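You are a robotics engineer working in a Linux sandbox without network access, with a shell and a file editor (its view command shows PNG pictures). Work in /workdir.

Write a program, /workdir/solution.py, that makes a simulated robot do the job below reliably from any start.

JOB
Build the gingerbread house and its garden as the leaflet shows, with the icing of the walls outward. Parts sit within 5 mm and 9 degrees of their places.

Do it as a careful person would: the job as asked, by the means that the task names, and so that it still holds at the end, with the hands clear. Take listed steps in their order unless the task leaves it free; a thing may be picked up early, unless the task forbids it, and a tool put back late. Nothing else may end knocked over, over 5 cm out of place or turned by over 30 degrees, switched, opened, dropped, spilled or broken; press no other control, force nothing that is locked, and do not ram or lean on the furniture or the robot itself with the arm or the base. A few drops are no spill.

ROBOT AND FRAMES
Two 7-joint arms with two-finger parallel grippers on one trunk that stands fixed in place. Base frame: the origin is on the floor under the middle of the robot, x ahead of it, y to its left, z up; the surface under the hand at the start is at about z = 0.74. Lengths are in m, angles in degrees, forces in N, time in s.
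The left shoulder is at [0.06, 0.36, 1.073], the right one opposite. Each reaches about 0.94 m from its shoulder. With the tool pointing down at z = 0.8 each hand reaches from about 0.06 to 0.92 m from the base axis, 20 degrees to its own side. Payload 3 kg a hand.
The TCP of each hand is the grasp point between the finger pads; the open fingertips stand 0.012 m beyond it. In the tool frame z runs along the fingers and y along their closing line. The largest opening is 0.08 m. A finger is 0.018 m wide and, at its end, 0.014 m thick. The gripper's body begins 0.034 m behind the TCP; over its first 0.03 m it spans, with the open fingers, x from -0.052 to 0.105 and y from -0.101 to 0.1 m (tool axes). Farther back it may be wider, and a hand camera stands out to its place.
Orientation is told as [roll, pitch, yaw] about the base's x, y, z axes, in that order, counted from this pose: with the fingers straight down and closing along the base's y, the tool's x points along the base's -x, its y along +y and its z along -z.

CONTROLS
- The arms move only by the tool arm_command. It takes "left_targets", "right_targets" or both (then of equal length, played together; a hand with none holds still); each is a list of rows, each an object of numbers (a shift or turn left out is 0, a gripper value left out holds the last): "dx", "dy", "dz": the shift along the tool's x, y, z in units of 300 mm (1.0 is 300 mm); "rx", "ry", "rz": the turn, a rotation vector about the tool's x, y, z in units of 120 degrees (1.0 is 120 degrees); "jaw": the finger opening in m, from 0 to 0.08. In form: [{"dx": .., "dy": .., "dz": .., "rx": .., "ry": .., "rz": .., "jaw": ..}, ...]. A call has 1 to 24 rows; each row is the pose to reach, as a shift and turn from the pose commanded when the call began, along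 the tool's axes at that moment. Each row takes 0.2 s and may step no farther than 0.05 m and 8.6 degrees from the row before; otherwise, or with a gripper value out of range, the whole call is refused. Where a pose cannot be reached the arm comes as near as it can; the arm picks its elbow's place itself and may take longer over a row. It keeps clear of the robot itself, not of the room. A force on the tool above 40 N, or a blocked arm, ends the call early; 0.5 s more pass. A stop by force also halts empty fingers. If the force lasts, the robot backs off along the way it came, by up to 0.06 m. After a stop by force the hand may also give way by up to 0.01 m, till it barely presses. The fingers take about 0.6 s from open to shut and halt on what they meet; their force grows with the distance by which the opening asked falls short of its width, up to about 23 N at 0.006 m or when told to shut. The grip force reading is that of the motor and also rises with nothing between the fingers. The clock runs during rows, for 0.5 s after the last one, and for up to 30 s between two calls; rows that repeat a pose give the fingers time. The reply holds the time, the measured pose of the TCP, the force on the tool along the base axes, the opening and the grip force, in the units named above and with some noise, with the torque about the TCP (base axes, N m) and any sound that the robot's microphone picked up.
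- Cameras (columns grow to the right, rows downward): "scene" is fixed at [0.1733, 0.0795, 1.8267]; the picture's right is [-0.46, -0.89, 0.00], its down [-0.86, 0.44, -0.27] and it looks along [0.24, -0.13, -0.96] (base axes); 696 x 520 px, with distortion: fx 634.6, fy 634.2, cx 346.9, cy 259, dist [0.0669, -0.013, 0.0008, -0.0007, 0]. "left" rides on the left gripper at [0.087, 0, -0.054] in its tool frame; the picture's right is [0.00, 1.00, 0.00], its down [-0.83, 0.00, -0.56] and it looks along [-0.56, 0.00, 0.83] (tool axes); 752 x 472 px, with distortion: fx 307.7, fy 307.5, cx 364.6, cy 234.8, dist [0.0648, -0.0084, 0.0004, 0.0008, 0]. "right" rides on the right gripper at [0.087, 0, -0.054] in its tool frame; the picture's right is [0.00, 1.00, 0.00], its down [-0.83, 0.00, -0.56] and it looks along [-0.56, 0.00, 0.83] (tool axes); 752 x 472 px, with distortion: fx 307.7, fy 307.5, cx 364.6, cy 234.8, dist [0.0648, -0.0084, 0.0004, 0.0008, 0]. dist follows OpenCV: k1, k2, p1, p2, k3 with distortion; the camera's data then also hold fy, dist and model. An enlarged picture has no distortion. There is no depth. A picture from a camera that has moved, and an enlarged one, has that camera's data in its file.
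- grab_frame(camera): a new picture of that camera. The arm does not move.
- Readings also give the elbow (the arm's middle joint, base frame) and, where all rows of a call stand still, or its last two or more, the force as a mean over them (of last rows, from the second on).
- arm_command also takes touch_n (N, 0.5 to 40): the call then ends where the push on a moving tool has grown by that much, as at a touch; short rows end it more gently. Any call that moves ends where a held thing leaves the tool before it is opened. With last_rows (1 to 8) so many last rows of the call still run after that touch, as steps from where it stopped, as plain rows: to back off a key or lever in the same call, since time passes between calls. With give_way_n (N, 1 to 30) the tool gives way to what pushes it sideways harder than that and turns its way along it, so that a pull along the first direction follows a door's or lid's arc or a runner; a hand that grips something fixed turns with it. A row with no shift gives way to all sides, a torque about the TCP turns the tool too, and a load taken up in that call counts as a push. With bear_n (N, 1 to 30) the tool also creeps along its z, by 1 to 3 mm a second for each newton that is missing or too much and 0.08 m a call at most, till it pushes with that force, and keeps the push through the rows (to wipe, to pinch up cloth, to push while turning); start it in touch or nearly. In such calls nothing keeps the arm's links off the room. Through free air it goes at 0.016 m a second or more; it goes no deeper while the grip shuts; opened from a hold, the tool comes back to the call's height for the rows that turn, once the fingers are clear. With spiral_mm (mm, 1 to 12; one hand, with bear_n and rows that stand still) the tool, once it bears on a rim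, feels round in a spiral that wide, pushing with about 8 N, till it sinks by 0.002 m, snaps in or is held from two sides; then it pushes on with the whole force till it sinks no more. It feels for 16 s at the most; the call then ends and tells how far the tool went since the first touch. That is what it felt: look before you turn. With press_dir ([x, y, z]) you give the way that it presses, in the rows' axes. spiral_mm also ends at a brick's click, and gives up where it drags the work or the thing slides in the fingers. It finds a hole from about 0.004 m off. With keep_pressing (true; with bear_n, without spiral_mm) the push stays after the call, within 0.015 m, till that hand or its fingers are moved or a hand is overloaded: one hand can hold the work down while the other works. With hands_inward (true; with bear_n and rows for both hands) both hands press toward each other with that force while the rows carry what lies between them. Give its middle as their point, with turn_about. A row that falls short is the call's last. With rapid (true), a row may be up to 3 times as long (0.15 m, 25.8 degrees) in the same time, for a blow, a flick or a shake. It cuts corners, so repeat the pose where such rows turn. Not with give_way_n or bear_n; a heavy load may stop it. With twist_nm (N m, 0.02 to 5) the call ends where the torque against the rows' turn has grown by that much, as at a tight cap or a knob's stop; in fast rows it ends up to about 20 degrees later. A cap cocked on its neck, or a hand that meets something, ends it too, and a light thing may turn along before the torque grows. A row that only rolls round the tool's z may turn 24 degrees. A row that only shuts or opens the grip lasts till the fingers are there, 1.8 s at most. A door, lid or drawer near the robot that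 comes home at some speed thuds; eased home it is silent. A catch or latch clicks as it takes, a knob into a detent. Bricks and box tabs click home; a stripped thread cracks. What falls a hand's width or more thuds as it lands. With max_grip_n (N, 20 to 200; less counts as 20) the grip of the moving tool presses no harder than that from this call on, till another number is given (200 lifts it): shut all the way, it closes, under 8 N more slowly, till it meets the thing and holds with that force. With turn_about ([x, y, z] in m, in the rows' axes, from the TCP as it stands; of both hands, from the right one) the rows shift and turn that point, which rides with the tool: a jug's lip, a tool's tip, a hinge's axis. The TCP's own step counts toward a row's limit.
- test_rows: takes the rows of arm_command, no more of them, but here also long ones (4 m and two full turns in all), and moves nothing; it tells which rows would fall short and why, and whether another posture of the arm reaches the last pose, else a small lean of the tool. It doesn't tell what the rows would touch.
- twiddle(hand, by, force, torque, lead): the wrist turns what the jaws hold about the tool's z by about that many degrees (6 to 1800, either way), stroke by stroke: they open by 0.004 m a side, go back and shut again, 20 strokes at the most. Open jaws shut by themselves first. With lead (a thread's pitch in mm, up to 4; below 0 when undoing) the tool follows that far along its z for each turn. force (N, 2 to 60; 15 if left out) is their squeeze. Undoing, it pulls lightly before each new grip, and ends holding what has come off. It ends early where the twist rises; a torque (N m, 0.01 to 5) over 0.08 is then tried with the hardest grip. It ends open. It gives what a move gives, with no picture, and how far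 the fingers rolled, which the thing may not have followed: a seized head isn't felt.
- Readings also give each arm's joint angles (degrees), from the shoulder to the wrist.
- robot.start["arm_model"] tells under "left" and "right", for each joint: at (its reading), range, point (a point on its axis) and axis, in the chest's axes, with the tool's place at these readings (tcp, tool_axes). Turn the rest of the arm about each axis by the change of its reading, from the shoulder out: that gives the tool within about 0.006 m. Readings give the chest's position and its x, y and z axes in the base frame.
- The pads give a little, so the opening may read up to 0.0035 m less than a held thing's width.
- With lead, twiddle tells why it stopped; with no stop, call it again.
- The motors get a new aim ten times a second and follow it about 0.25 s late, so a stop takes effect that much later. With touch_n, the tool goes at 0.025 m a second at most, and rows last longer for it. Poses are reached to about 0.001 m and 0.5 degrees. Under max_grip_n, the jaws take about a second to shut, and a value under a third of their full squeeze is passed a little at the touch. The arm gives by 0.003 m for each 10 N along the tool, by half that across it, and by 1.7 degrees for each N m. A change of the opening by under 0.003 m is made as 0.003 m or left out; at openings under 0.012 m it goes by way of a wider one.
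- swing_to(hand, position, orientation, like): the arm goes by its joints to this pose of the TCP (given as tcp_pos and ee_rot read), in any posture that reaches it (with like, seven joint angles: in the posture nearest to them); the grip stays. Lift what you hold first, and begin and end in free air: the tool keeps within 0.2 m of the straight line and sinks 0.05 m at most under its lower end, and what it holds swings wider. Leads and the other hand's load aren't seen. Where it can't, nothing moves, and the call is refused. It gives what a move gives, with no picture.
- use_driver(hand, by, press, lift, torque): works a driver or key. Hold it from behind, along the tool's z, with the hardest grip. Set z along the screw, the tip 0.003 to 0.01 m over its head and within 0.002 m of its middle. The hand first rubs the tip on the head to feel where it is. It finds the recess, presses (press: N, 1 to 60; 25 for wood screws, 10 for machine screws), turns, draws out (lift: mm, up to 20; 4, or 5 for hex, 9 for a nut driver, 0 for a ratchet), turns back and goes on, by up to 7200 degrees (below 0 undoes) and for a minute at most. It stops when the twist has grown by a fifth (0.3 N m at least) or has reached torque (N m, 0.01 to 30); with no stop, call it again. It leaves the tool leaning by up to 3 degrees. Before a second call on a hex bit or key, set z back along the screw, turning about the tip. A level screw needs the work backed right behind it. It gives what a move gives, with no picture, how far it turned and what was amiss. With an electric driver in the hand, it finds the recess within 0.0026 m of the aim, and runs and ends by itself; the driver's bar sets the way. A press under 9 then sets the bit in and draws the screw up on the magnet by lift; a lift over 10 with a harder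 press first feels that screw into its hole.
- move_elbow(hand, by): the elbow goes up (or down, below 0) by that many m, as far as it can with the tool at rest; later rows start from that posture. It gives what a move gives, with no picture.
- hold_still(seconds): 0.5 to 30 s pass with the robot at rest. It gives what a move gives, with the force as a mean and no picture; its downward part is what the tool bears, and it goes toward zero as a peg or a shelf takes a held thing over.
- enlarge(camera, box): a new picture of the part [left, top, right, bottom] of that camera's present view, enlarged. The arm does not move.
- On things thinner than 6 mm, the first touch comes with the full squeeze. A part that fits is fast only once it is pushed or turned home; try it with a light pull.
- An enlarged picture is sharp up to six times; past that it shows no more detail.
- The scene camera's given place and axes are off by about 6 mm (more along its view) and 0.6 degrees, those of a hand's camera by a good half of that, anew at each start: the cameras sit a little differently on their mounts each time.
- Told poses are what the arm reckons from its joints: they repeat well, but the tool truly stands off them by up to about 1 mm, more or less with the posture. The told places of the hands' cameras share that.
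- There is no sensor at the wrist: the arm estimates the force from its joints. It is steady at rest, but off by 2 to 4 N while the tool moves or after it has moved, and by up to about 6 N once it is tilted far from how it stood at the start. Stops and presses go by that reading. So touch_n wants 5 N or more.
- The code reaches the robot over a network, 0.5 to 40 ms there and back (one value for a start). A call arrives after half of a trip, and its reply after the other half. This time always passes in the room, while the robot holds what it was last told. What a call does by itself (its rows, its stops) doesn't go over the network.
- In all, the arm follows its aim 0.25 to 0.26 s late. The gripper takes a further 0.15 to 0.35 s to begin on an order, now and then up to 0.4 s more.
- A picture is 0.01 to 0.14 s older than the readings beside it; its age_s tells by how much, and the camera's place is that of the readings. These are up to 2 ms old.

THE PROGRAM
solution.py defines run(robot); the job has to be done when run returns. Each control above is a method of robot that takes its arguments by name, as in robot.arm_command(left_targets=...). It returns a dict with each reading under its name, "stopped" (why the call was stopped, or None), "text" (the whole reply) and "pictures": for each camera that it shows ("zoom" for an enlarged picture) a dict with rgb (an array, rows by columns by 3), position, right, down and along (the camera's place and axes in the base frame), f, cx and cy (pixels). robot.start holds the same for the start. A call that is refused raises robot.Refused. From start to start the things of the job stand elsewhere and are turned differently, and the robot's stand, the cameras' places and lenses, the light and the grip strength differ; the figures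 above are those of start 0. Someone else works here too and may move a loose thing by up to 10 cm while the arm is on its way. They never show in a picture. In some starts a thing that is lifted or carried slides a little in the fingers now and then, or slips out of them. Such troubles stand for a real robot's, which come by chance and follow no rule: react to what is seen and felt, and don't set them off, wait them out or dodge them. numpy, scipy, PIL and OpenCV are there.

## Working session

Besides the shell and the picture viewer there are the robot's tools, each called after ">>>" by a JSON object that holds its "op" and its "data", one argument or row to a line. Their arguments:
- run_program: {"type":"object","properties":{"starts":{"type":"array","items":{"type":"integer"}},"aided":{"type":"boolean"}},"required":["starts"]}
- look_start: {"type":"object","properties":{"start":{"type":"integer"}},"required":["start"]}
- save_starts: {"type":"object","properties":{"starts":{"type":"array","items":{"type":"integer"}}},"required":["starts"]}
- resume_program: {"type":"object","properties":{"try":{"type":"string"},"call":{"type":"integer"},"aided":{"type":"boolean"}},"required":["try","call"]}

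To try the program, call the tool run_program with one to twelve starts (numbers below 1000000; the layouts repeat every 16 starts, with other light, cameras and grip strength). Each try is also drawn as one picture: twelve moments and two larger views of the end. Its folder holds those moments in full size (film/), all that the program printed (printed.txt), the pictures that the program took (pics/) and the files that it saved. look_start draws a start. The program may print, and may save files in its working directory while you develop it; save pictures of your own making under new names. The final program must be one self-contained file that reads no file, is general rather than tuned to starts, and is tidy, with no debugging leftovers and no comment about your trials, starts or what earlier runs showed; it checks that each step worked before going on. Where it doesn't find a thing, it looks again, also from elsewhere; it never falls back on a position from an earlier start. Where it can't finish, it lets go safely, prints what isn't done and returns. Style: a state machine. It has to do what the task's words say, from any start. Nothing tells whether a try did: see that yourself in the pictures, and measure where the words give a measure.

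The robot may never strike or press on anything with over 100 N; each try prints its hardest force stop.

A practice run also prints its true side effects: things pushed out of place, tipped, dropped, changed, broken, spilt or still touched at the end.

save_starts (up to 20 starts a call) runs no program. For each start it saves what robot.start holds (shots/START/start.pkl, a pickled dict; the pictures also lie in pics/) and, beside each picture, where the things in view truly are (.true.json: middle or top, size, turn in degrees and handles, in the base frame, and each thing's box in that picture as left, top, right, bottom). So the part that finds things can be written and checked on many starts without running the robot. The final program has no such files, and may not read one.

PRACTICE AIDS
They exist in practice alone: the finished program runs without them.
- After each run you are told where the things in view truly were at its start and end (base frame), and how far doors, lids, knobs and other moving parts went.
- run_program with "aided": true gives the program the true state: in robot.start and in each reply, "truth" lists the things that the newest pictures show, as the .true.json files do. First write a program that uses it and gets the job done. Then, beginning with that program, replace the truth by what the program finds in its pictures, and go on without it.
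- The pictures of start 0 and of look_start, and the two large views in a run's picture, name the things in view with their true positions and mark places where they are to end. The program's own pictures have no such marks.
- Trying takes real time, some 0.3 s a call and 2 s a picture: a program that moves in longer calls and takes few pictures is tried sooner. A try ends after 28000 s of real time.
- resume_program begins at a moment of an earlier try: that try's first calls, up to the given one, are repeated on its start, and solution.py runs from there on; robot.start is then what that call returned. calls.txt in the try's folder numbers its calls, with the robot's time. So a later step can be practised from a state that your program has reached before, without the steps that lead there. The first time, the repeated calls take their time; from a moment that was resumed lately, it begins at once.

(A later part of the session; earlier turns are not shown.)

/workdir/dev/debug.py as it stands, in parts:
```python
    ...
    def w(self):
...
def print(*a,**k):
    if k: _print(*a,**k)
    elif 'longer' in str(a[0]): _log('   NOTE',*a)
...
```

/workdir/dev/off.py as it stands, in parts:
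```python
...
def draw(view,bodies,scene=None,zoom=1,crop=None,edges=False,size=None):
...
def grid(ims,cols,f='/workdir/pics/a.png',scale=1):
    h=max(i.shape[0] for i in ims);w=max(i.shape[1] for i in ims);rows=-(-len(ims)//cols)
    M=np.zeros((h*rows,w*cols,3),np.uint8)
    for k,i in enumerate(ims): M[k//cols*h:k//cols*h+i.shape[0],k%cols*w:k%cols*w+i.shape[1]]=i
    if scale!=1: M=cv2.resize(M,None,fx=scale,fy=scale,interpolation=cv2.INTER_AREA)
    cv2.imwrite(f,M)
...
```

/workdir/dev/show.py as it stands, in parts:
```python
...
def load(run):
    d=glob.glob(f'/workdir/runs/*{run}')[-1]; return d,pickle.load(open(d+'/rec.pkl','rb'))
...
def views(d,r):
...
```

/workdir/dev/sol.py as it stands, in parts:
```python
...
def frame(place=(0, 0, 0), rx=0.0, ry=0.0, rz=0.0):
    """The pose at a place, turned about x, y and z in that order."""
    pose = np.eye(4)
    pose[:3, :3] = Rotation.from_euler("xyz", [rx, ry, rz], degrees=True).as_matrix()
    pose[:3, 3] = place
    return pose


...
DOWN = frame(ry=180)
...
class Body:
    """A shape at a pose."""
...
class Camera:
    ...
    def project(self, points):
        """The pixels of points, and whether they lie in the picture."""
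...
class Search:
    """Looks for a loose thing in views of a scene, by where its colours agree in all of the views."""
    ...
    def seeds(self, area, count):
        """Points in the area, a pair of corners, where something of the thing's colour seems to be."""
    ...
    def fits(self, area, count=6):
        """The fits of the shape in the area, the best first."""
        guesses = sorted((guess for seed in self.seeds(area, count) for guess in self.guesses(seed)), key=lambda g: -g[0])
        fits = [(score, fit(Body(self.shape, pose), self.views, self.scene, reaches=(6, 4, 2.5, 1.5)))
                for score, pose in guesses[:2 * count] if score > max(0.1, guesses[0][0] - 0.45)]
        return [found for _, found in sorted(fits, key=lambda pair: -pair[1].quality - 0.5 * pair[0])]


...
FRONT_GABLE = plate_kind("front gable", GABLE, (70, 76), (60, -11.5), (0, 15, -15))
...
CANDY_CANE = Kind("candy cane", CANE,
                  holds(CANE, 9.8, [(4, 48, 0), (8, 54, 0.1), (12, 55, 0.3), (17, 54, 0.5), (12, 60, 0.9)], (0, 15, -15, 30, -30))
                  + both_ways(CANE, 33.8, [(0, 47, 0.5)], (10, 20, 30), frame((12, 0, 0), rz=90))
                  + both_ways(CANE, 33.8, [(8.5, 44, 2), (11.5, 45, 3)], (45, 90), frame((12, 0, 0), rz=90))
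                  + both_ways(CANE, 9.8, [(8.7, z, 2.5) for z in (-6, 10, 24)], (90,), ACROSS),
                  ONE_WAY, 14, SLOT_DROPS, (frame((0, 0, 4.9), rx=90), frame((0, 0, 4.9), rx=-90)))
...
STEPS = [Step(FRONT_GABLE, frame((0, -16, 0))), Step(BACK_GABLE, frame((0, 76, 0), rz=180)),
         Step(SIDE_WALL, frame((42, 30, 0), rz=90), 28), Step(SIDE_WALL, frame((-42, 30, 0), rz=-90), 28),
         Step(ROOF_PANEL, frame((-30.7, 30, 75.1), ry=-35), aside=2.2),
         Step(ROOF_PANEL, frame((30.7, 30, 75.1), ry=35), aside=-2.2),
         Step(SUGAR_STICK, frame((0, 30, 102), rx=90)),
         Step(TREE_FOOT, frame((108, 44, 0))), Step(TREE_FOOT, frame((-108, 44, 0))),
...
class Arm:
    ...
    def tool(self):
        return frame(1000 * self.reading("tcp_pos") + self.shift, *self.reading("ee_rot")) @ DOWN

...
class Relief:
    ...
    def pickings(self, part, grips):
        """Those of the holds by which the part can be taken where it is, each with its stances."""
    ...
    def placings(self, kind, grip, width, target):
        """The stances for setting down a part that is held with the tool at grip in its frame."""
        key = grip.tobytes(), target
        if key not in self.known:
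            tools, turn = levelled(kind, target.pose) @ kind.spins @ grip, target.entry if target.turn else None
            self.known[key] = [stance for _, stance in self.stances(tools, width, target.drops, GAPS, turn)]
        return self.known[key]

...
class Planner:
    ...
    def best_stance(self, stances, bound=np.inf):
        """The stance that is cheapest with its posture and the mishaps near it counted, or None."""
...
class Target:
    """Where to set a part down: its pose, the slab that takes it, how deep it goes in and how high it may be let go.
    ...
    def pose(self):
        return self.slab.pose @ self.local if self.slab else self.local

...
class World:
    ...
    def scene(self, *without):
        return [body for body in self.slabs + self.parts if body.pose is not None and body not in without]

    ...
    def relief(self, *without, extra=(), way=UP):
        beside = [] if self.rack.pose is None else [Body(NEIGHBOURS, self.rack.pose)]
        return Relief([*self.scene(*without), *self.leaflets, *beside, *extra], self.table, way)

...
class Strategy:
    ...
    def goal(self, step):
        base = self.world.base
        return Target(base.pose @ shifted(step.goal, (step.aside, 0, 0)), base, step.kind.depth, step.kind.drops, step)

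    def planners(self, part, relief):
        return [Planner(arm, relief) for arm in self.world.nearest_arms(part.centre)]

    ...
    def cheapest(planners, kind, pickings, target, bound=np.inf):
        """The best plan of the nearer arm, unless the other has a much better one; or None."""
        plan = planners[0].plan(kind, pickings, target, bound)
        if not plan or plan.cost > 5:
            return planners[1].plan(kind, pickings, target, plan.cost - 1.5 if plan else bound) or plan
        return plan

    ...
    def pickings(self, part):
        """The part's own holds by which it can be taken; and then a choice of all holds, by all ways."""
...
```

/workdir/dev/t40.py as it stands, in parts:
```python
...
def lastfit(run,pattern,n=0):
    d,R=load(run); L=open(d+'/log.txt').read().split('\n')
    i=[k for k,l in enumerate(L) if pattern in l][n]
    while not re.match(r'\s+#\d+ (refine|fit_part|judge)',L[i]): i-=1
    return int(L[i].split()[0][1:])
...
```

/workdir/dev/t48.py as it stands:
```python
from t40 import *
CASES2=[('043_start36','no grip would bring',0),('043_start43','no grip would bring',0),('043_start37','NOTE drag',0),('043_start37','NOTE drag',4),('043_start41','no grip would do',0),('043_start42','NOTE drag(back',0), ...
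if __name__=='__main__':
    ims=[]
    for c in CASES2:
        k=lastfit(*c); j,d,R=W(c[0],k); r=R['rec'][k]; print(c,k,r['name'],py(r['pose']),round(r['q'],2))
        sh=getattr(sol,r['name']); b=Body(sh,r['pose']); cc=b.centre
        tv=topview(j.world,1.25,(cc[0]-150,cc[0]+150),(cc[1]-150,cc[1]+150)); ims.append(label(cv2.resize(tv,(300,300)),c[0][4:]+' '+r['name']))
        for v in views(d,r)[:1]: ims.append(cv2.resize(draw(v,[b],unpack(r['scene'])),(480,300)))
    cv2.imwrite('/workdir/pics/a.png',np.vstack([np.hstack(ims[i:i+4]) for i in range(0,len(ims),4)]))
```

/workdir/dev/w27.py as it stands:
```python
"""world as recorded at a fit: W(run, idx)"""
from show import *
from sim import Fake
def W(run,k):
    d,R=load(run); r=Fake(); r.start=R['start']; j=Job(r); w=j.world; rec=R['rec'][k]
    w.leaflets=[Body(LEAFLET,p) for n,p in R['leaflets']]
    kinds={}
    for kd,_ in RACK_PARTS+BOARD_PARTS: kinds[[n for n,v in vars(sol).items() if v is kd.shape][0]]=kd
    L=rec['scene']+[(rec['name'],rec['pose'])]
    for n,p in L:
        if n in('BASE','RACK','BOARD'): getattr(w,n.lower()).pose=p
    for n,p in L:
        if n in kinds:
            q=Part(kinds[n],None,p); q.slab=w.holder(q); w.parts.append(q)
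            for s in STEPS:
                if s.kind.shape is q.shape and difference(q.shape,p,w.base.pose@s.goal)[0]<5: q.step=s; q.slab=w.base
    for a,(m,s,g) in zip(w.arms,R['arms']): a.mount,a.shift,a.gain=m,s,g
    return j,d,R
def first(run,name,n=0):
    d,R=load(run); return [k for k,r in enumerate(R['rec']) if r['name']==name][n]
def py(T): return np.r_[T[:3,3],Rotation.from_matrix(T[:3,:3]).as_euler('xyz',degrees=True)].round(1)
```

View /workdir/pics/a.png

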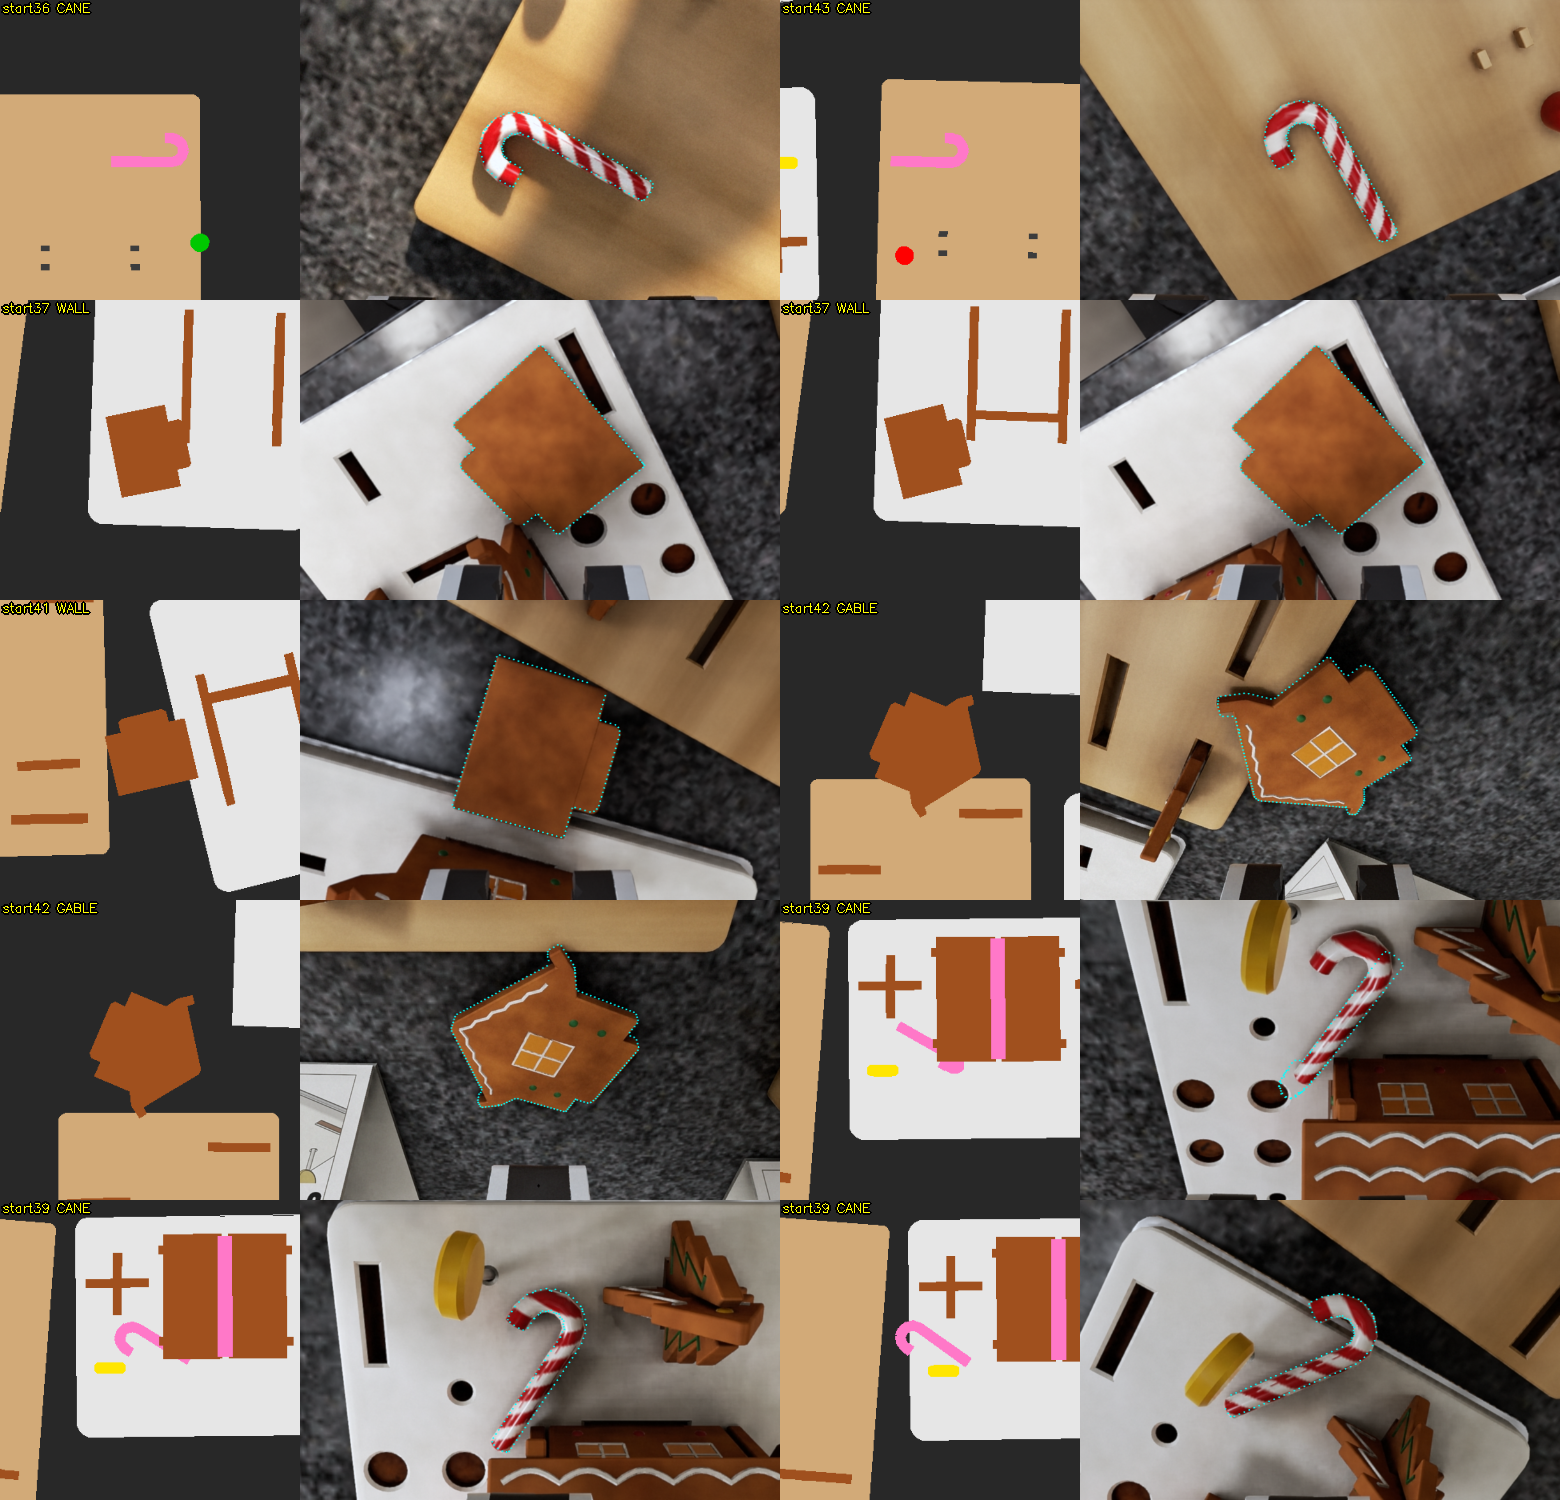

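```bash
cd /workdir && for s in 37 39 32 42 38 36; do echo == $s; awk '/ DRAG call/{f=1} / (CHOOSE|RECOVER|STUDY) call/{f=0} f&&(/STOP/||/NOTE drag/){print}' runs/043_start$s/log.txt | sed 's/arm_command//; s/the force on the tool changed by as much as was asked; the commanded pose now lies on the row.s line, as far along as the tool got//; s/array//g' | cut -c1-150 | head -12; done; cd dev; cat > t49.py <<'E'
from t48 import *
for c in CASES2[:2]:
    k=lastfit(*c); j,d,R=W(c[0],k); w=j.world; p=w.parts[-1]; s=j.strategy; goal=s.goal(STEPS[13]); relief=w.relief(p); pls=s.planners(p,relief)
    usable=[h for h in p.kind.holds if relief.placings(p.kind,h.tool,h.width,goal)]
    print(len(p.kind.holds),len(usable),[ (h.width,py(h.tool@DOWN)[3:].round().tolist(),round(relief.placings(p.kind,h.tool,h.width,goal)[0].cost,1),[bool(pl.best_stance(relief.placings(p.kind,h.tool,h.width,goal))) for pl in pls]) for h in usable if h.width>10])
    pk=relief.pickings(p,p.kind.holds); print([(h.width,py(h.tool@DOWN)[3:].round().tolist()) for h,_ in pk])
    st=[Target(goal.pose@frame(rz=yaw),goal.slab,goal.depth,goal.drops) for yaw in range(0,360,45)]
    print([(pl:=s.cheapest(pls,p.kind,pk,t)) and round(pl.cost,1) for t in st])
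E
python t49.py
```

```text
== 37
   NOTE drag(side wall [-24.  42.] cost -9.6 way [0. 0.] tool [330.9  71.7 787.2   4.8  24.9 119.2])
   STOP 180  row 7 (right hand):  [([-1.2,  0. , -0.1]), ([ 0. , -1. ,  3.6])]
   STOP 182  row 7 (right hand):  [([-1.3,  0. , -0.1]), ([0.7, 0.7, 0.7])]
   NOTE drag(side wall [-24.  42.] cost -10.0 way [0. 0.] tool [333.1  72.9 788.1  18.9   3.5 104.9])
   STOP 216  row 9 (right hand):  [([-0.2,  0.2,  0.8]), ([0.8, 0.4, 2.1])]
   STOP 218  row 3 (right hand):  [([-0.2,  0.4,  0.9]), ([-1.9,  0.9,  3.8])]
   NOTE drag(side wall [-24.  42.] cost -10.2 way [0. 0.] tool [332.6  72.8 787.8  18.9   3.5 104.9])
   STOP 318  row 8 (right hand):  [([ 0.3, -1.1,  0.2]), ([0. , 0.3, 0.2])]
   STOP 320  row 5 (right hand):  [([ 0.2, -1. ,  0.1]), ([-0.3, -0.3,  0.5])]
   NOTE drag(side wall [-24.  42.] cost -9.9 way [0. 0.] tool [363.8  78.1 785.3  -1.6   8.3  83.5])
   STOP 354  row 8 (right hand):  [([-0.6,  1.2,  0.7]), ([ 0.3, -1.2,  2.2])]
   STOP 356  row 6 (right hand):  [([-0.4,  1.1,  0.2]), ([-0.8,  0.1,  1.6])]
== 39
   NOTE drag(candy cane [ -72. -125.] cost -0.4 way [-0.8  0.2] tool [425.4 -77.2 805.9  18.9 -51.3 -33.5])
   NOTE drag(candy cane [ -72. -125.] cost -3.5 way [0.  0.8] tool [426.4 -60.9 803.   -0.5  16.2 159.6])
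   NOTE drag(candy cane [ 4. 48.] cost 6.3 way [0. 0.] tool [463.  -23.2 790.1 -27.6  -9.    2.2])
   STOP 747  row 9 (left hand):  [([-0.6, -1. ,  3.4]), ([ 0.1,  0.9, -0.2])]
   NOTE drag(candy cane [-0. 16.] cost 2.7 way [0. 0.] tool [464.4  -0.3 789.7  21.1   0.1 172.6])
   STOP 781  row 9 (right hand):  [([-0.5,  0.9,  1.1]), ([0.5, 0. , 0.3])]
   STOP 783  row 6 (right hand):  [([-0.6,  0.4,  1.4]), ([-0.7,  1.3,  0.5])]
   NOTE drag(candy cane [ 8. 14.] cost 3.0 way [0. 0.] tool [461.    5.9 789.3  21.1   0.1 172.6])
   STOP 813  row 9 (left hand):  [([-0.6, -0.3,  3.4]), ([1.3, 2. , 0.4])]
   NOTE drag(candy cane [12. 10.] cost 3.3 way [0. 0.] tool [464.9  11.9 788.2  -3.3 -25.1 -83.5])
   STOP 844  row 9 (left hand):  [([1. , 0.3, 4.6]), ([0. , 0.8, 0. ])]
== 32
   NOTE drag(sugar stick [144.   0.] cost -8.7 way [0. 0.] tool [ 478.1 -177.2  770.9   -0.6    5.3 -178.1])
   STOP 74  row 8 (right hand):  [([-0.3, -0.2,  0. ]), ([-0.7,  0.4, -0.6])]
   STOP 77  row 13 (right hand):  [([-0.5,  0. , -0.5]), ([-2.2, -0.9,  4. ])]
   NOTE drag(sugar stick [37. 31.] cost -10.8 way [0. 0.] tool [ 575.5 -187.3  769.7   -0.3    0.7   97.7])
   STOP 333  row 9 (right hand):  [([-0.2,  1.7,  0.2]), ([-0.1,  0. ,  0.2])]
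   NOTE drag(sugar stick [25. 21.] cost -10.6 way [0. 0.] tool [ 600.7 -179.7  770.    -0.6    0.4  134.1])
   STOP 364  row 9 (right hand):  [([-0.1,  0.9,  0. ]), ([ 0.4, -1.8,  1.1])]
== 42
   NOTE drag(lollipop [112.   0.] cost -11.1 way [0. 0.] tool [ 552.6 -138.1  783.7   -1.6    2.5   24.6])
   STOP 121  row 9 (right hand):  [([-0.5, -0.7, -1.5]), ([ 0.4, -0.1,  2. ])]
   NOTE drag(back gable [49. 41.] cost -6.7 way [0. 0.] tool [678.1 300.3 773.4  -6.6   7.3 -33.7])
   STOP 278  row 10 (left hand):  [([ 0.3, -0.1,  0.5]), ([-0.8, -0.7, -1.3])]
   NOTE drag(back gable [49. 41.] cost -9.5 way [0. 0.] tool [684.2 333.5 774.8   0.9   0.1 -22. ])
   STOP 308  row 9 (left hand):  [([-0.4, -0.3,  0.2]), ([-0.7,  0. , -0.9])]
   NOTE drag(back gable [37. 31.] cost -9.2 way [0. 0.] tool [708.2 347.2 771.4  -0.3   1.4 -40.7])
   STOP 338  row 9 (left hand):  [([-0.4, -0.9,  0. ]), ([ 0. ,  0.6, -1.2])]
== 38
   NOTE drag(upper tree half [ 37. -31.] cost -10.3 way [0. 0.] tool [638.6 357.5 782.1   0.5   0.6 -71.6])
   STOP 569  row 9 (left hand):  [([-1.7,  1.5,  2.2]), ([ 0.5, -0.5, -0.5])]
== 36
   NOTE drag(green gumdrop [-86. -72.] cost -10.9 way [-0.5 -0.6] tool [ 456.2  -29.7  793.9   22.4   48.5 -108.9])
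   STOP 1098  row 9 (left hand):  [([-0.5,  0.6,  3.2]), ([0.3, 1.8, 0.2])]
90 26 [(33.8, [0.0, -10.0, 90.0], np.float64(0.7), [True, True]), (33.8, [0.0, 10.0, -90.0], np.float64(0.7), [True, True]), (33.8, [0.0, -20.0, 90.0], np.float64(0.6), [True, True]), (33.8, [0.0, 20.0, -90.0], np.float64(0.6), [True, True]), (33.8, [0.0, -30.0, 90.0], np.float64(0.8), [False, False]), (33.8, [0.0, 30.0, -90.0], np.float64(0.8), [True, True]), (33.8, [-0.0, -45.0, 90.0], np.float64(0.8), [False, False]), (33.8, [0.0, 45.0, -90.0], np.float64(0.8), [True, True]), (33.8, [-0.0, -45.0, 90.0], np.float64(0.8), [False, False]), (33.8, [0.0, 45.0, -90.0], np.float64(0.8), [True, True])]
[(33.8, [-90.0, 90.0, 0.0]), (33.8, [-90.0, -90.0, 0.0]), (9.8, [-90.0, 90.0, 0.0]), (9.8, [-90.0, -90.0, 0.0]), (9.8, [-90.0, 90.0, 0.0]), (9.8, [-90.0, -90.0, 0.0]), (9.8, [-90.0, 90.0, 0.0]), (9.8, [-90.0, -90.0, 0.0]), (33.8, [-90.0, 90.0, 0.0]), (33.8, [-90.0, -90.0, 0.0]), (33.8, [0.0, -45.0, -90.0])]
[None, None, None, None, None, np.float64(10.9), None, None]
90 22 [(33.8, [0.0, -10.0, 90.0], np.float64(0.7), [True, True]), (33.8, [0.0, 10.0, -90.0], np.float64(0.7), [True, True]), (33.8, [0.0, -20.0, 90.0], np.float64(0.6), [True, True]), (33.8, [0.0, 20.0, -90.0], np.float64(0.6), [True, True]), (33.8, [0.0, -30.0, 90.0], np.float64(0.8), [True, True]), (33.8, [0.0, 30.0, -90.0], np.float64(0.8), [True, True]), (33.8, [-0.0, -45.0, 90.0], np.float64(0.8), [False, False]), (33.8, [0.0, 45.0, -90.0], np.float64(0.8), [False, False]), (33.8, [-0.0, -45.0, 90.0], np.float64(0.8), [False, False]), (33.8, [0.0, 45.0, -90.0], np.float64(0.8), [False, False])]
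[(33.8, [-90.0, 90.0, 0.0]), (33.8, [-90.0, -90.0, 0.0]), (9.8, [-90.0, 90.0, 0.0]), (9.8, [-90.0, -90.0, 0.0]), (9.8, [-90.0, 90.0, 0.0]), (9.8, [-90.0, -90.0, 0.0]), (9.8, [-90.0, 90.0, 0.0]), (9.8, [-90.0, -90.0, 0.0]), (33.8, [-90.0, 90.0, 0.0]), (33.8, [-90.0, -90.0, 0.0]), (33.8, [0.0, -45.0, -90.0])]
[None, None, None, None, None, None, None, None]<sys>:0: UserWarning: Gimbal lock detected. Setting third angle to zero since it is not possible to uniquely determine all angles.
```

```bash
cd /workdir/dev && cat show.py | head -50; cat > t50.py <<'E'
from w27 import *
import time
def lost(run,kind,n):
    """views of the n-th failed search, and a world without the lost part"""
    d,R=load(run); L=open(d+'/log.txt').read().split('\n')
    i=[k for k,l in enumerate(L) if ' SEARCH call' in l][n]
    while not re.match(r'   #\d+ follow',L[i]): i+=1
    while not re.match(r'   #\d+ (fit_part|follow)',L[i+1]) and L[i+1].startswith(' '): i+=1
    k=int(L[i].split()[0][1:]); return W(run,k)[0],views(d,R['rec'][k])
import re
LOST=[('043_start33',CANDY_CANE,3),('043_start33',CANDY_CANE,4),('043_start40',FRONT_GABLE,0),('043_start40',FRONT_GABLE,1),('043_start40',FRONT_GABLE,2),('043_start38',FRONT_GABLE,0),('043_start42',FRONT_GABLE,1)]
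if __name__=='__main__':
  ims=[]
  for run,kind,n in LOST:
    j,vs=lost(run,kind,n); w=j.world; t=time.time(); sc=w.scene()
    mid=(w.board if kind is CANDY_CANE else w.rack).centre
    area=np.r_[mid[:2]-260,w.table+3],np.r_[mid[:2]+260,w.table+80]
    S=Search(kind,vs,sc,w.floor); seeds=S.seeds(area,6); F=S.fits(area)
    print(run,n,len(vs),[s.round().tolist() for s in seeds],[(round(f.quality,2),py(f.pose).round().tolist()) for f in F[:3]],round(time.time()-t))
    for v in vs[:3]:
        im=draw(v,[Body(kind.shape,f.pose) for f in F[:1]],sc); c=v.project(seeds[0] if seeds else mid)[0].astype(int); c=np.clip(c,(150,110),np.array(im.shape[1::-1])-(150,110))
        s=im.shape[1]/v.size[0]; c=(c*s).astype(int); a,b=int(150*s),int(110*s)
        ims.append(cv2.resize(im[max(c[1]-b,0):c[1]+b,max(c[0]-a,0):c[0]+a],(300,220)))
  grid(ims,6)
E
OMP_NUM_THREADS=1 python t50.py
```

```text
"""show.py RUN idx idx ... : overlays of recorded fits -> pics/a.png ; 'f' prefix = full picture"""
from off import *
import glob,sol
def load(run):
    d=glob.glob(f'/workdir/runs/*{run}')[-1]; return d,pickle.load(open(d+'/rec.pkl','rb'))
def unpack(L): return [Body(getattr(sol,n),p) for n,p in L]
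def views(d,r):
    out=[]
    for v in r['views']:
        calls=[l.split() for l in open(d+'/calls.txt') if l[0].isdigit()]
        k=[int(l[0]) for l in calls if l[3] in('grab_frame','enlarge')].index(v['n'])
        f=sorted((g for g in glob.glob(d+'/pics/*.png') if '/000_' not in g),key=lambda g:int(os.path.basename(g).split('_')[0]))[k]
        p=dict(rgb=cv2.imread(f)[...,::-1],f=v['focus'][0],fy=v['focus'][1],cx=v['middle'][0]+.5,cy=v['middle'][1]+.5,dist=v['lens'])
        out.append(View(p,v['pose'],unpack(v['hands']),v['gain'])); out[-1].n=v['n']
    return out
if __name__=='__main__':
    ims=[];full=False
    for a in sys.argv[1:]:
        if 'start' in a: d,R=load(a); continue
        full=a[0]=='f'; k=int(a.lstrip('f')); r=R['rec'][k]; sh=getattr(sol,r['name']); b=Body(sh.squashed(*r['sq']) if r.get('sq') else sh,r['pose']); sc=unpack(r['scene'])
        for v in views(d,r):
            im=draw(v,[b]+sc,[b]+sc) if full else draw(v,[b],sc,crop=b,size=380)
            ims.append(label(im,f"#{k} {r['who']} {r['name']} v{v.n} q{r['q']:.2f}"))
    grid(ims,2 if full else min(4,len(ims)))Traceback (most recent call last):
  File "/workdir/dev/t50.py", line 15, in <module>
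    j,vs=lost(run,kind,n); w=j.world; t=time.time(); sc=w.scene()
         ~~~~^^^^^^^^^^^^
  File "/workdir/dev/t50.py", line 9, in lost
    k=int(L[i].split()[0][1:]); return W(run,k)[0],views(d,R['rec'][k])
ValueError: invalid literal for int() with base 10: 't'
```

View /workdir/pics/a.png

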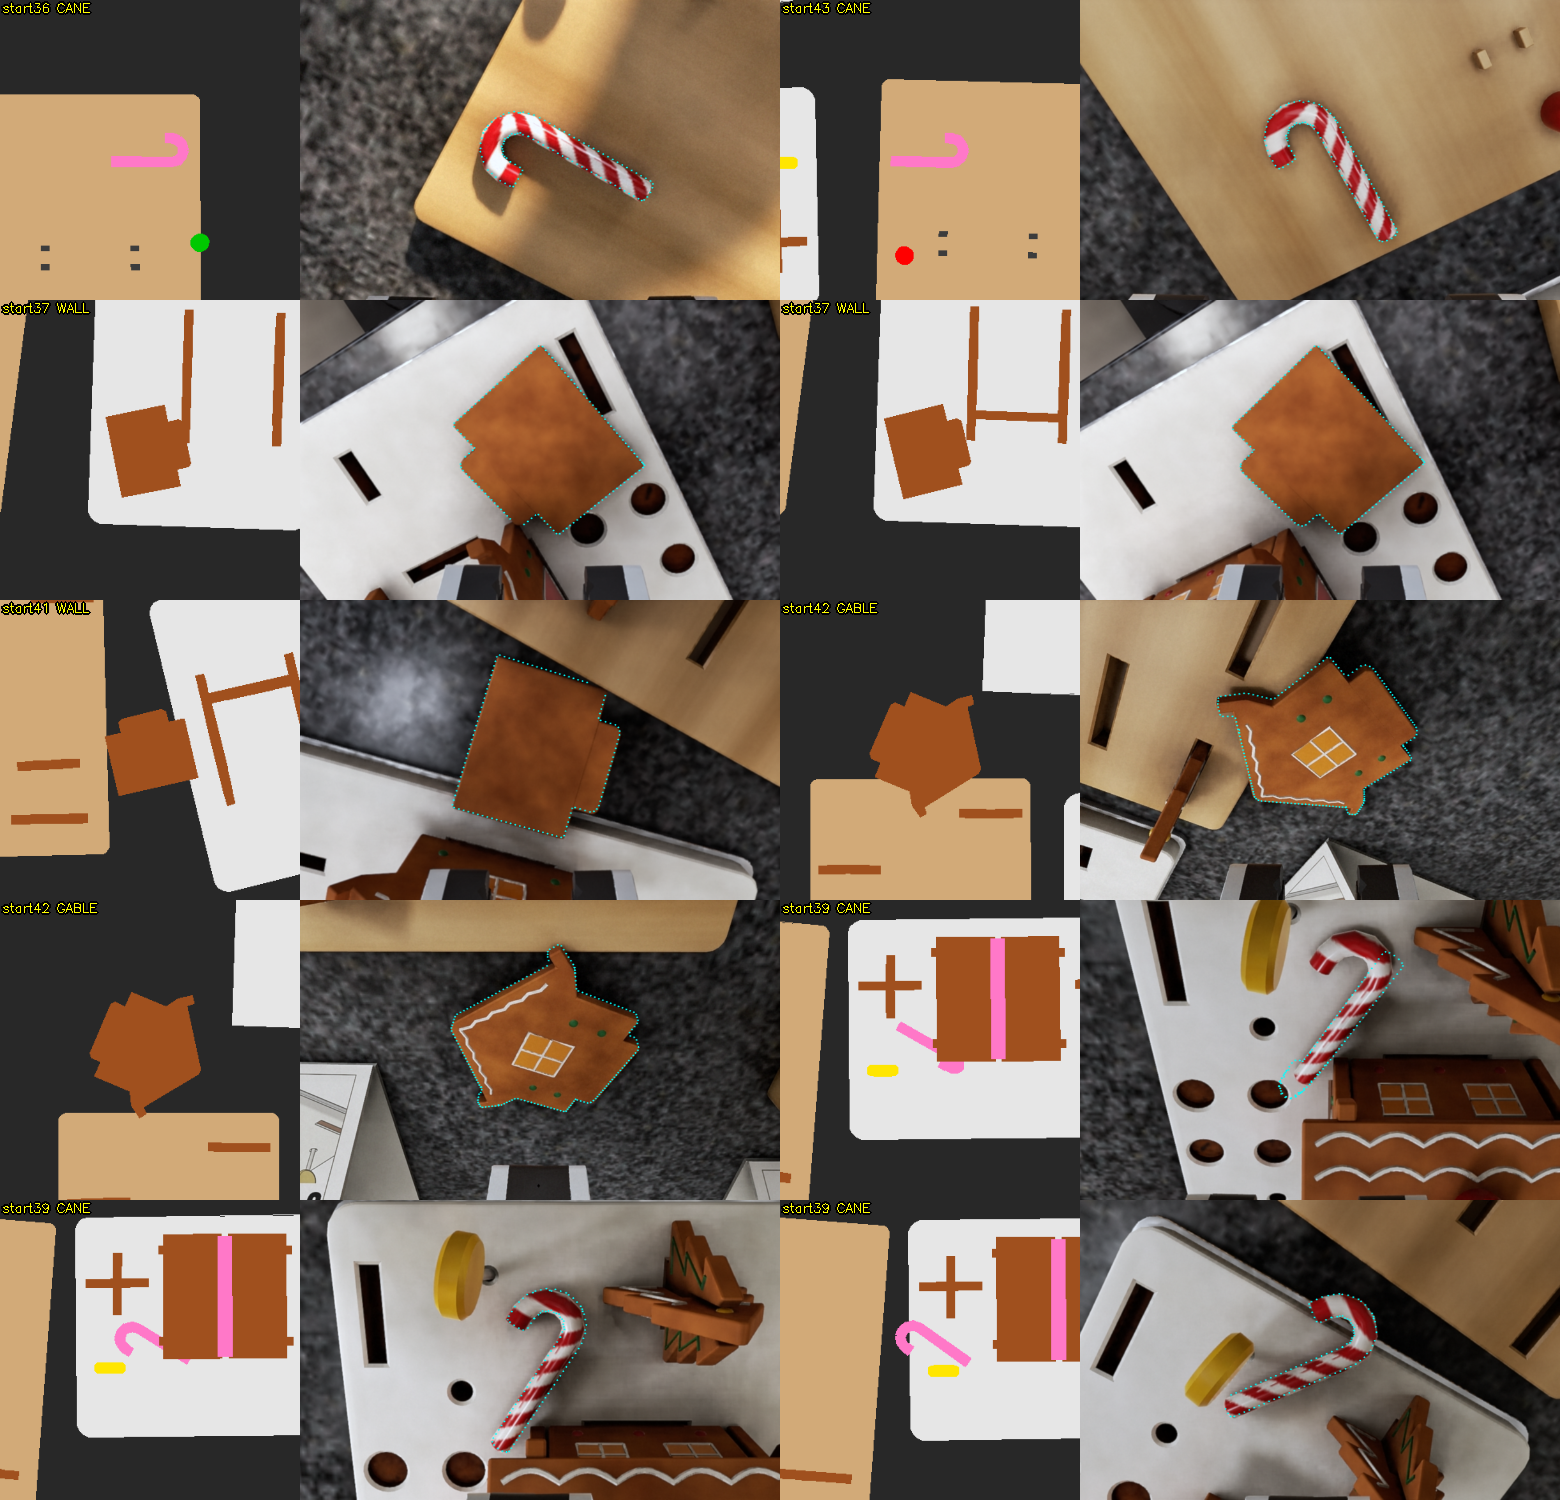

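```bash
cd /workdir/dev && cat > t50.py <<'E'
from w27 import *
import time,re
def sweeps(run):
    d,R=load(run); return [k for k,r in enumerate(R['rec']) if r['who']=='follow' and r['state']=='search' and len(r['views'])>1]
def lost(run,k):
    j,d,R=W(run,k); r=R['rec'][k]; return j,views(d,r),STEPS[r['step']].kind,r['pose'][:3,3]
if __name__=='__main__':
  ims=[]
  for run,step,ns in (('043_start33',13,(0,1,2)),('043_start40',0,(0,2,3)),('043_start38',1,(0,)),('043_start42',1,(0,))):
   d,R=load(run); ks=[k for k in sweeps(run) if R['rec'][k]['step']==step]
   for n in ns:
    j,vs,kind,mid=lost(run,ks[n]); w=j.world; t=time.time(); sc=w.scene()
    area=np.r_[mid[:2]-260,w.table+3],np.r_[mid[:2]+260,w.table+80]
    S=Search(kind,vs,sc,w.floor); seeds=S.seeds(area,6); F=S.fits(area)
    print(run,ks[n],len(vs),[s.round().tolist() for s in seeds],[(round(f.quality,2),py(f.pose).round().tolist()) for f in F[:3]],round(time.time()-t))
    for v in vs[:3]:
        im=draw(v,[Body(kind.shape,f.pose) for f in F[:1]],sc); s=im.shape[1]/v.size[0]; c=v.project(seeds[0] if seeds else mid)[0]; c=(np.clip(c,(120,88),v.size-(120,88))*s).astype(int); a,b=int(120*s),int(88*s)
        ims.append(cv2.resize(im[max(c[1]-b,0):c[1]+b,max(c[0]-a,0):c[0]+a],(300,220)))
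  grid(ims,6)
E
OMP_NUM_THREADS=1 python t50.py 2>&1 | sed 's/np.float64//g'
```

```text
043_start33 595 3 [[378.0, -391.0, 743.0], [382.0, -379.0, 771.0], [370.0, -351.0, 767.0], [646.0, -15.0, 787.0], [478.0, -259.0, 771.0], [378.0, -367.0, 799.0]] [((0.53), [384.0, -385.0, 760.0, -80.0, -87.0, 16.0]), ((0.5), [360.0, -334.0, 764.0, 145.0, -85.0, -29.0]), ((0.5), [386.0, -388.0, 760.0, 27.0, 67.0, 141.0])] 2
043_start33 610 3 [[379.0, -392.0, 743.0], [379.0, -380.0, 771.0], [367.0, -352.0, 767.0], [363.0, -368.0, 795.0], [355.0, -348.0, 819.0], [355.0, -336.0, 791.0]] [((0.81), [364.0, -343.0, 763.0, -91.0, 53.0, -155.0]), ((0.8), [364.0, -342.0, 763.0, -90.0, 53.0, -154.0]), ((0.79), [364.0, -342.0, 763.0, -90.0, 53.0, -154.0])] 2
043_start33 624 3 [[378.0, -387.0, 751.0], [374.0, -359.0, 767.0], [386.0, -395.0, 779.0], [362.0, -331.0, 763.0], [378.0, -391.0, 811.0], [690.0, -67.0, 763.0]] [((0.59), [365.0, -343.0, 763.0, -90.0, -78.0, -153.0]), ((0.51), [378.0, -393.0, 818.0, 170.0, 4.0, 112.0]), ((0.5), [378.0, -393.0, 820.0, 170.0, 4.0, 111.0])] 2
043_start40 68 3 [[655.0, 293.0, 775.0], [687.0, 297.0, 775.0], [655.0, 297.0, 807.0], [651.0, 241.0, 771.0], [687.0, 217.0, 819.0], [635.0, 269.0, 775.0]] [((0.33), [674.0, 231.0, 766.0, -101.0, -5.0, -27.0]), ((0.3), [677.0, 230.0, 760.0, 87.0, -4.0, 154.0]), ((0.29), [716.0, 292.0, 773.0, -92.0, 14.0, 128.0])] 3
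043_start40 116 3 [[667.0, 297.0, 787.0], [687.0, 237.0, 779.0], [687.0, 245.0, 811.0], [703.0, 273.0, 819.0], [703.0, 261.0, 791.0], [675.0, 305.0, 815.0]] [((0.33), [666.0, 270.0, 768.0, -25.0, 1.0, -88.0]), ((0.28), [696.0, 243.0, 841.0, 180.0, 33.0, -96.0]), ((0.29), [704.0, 282.0, 770.0, 7.0, -52.0, 68.0])] 3
043_start40 135 3 [[655.0, 293.0, 775.0], [635.0, 301.0, 799.0], [683.0, 289.0, 763.0], [615.0, 289.0, 819.0], [663.0, 313.0, 799.0], [635.0, 273.0, 787.0]] [((0.32), [674.0, 230.0, 765.0, -87.0, 2.0, -29.0]), ((0.31), [673.0, 231.0, 765.0, 86.0, -2.0, 151.0]), ((0.27), [676.0, 228.0, 762.0, -86.0, 2.0, -28.0])] 2
043_start38 189 3 [[658.0, 153.0, 775.0], [666.0, 145.0, 747.0], [650.0, 165.0, 803.0], [678.0, 169.0, 815.0], [686.0, 141.0, 771.0], [698.0, 169.0, 791.0]] [((0.34), [712.0, 175.0, 813.0, -76.0, -55.0, 86.0]), ((0.32), [646.0, 161.0, 814.0, -76.0, 54.0, -57.0]), ((0.3), [641.0, 155.0, 803.0, 67.0, -56.0, 128.0])] 3
043_start42 128 3 [[631.0, 321.0, 775.0], [651.0, 297.0, 763.0], [655.0, 345.0, 763.0], [651.0, 321.0, 743.0], [643.0, 301.0, 795.0], [643.0, 345.0, 791.0]] [((0.91), [684.0, 352.0, 752.0, -85.0, -12.0, 156.0]), ((0.4), [704.0, 319.0, 752.0, 78.0, 4.0, -95.0]), ((0.38), [681.0, 285.0, 754.0, -84.0, 7.0, 14.0])] 3
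```

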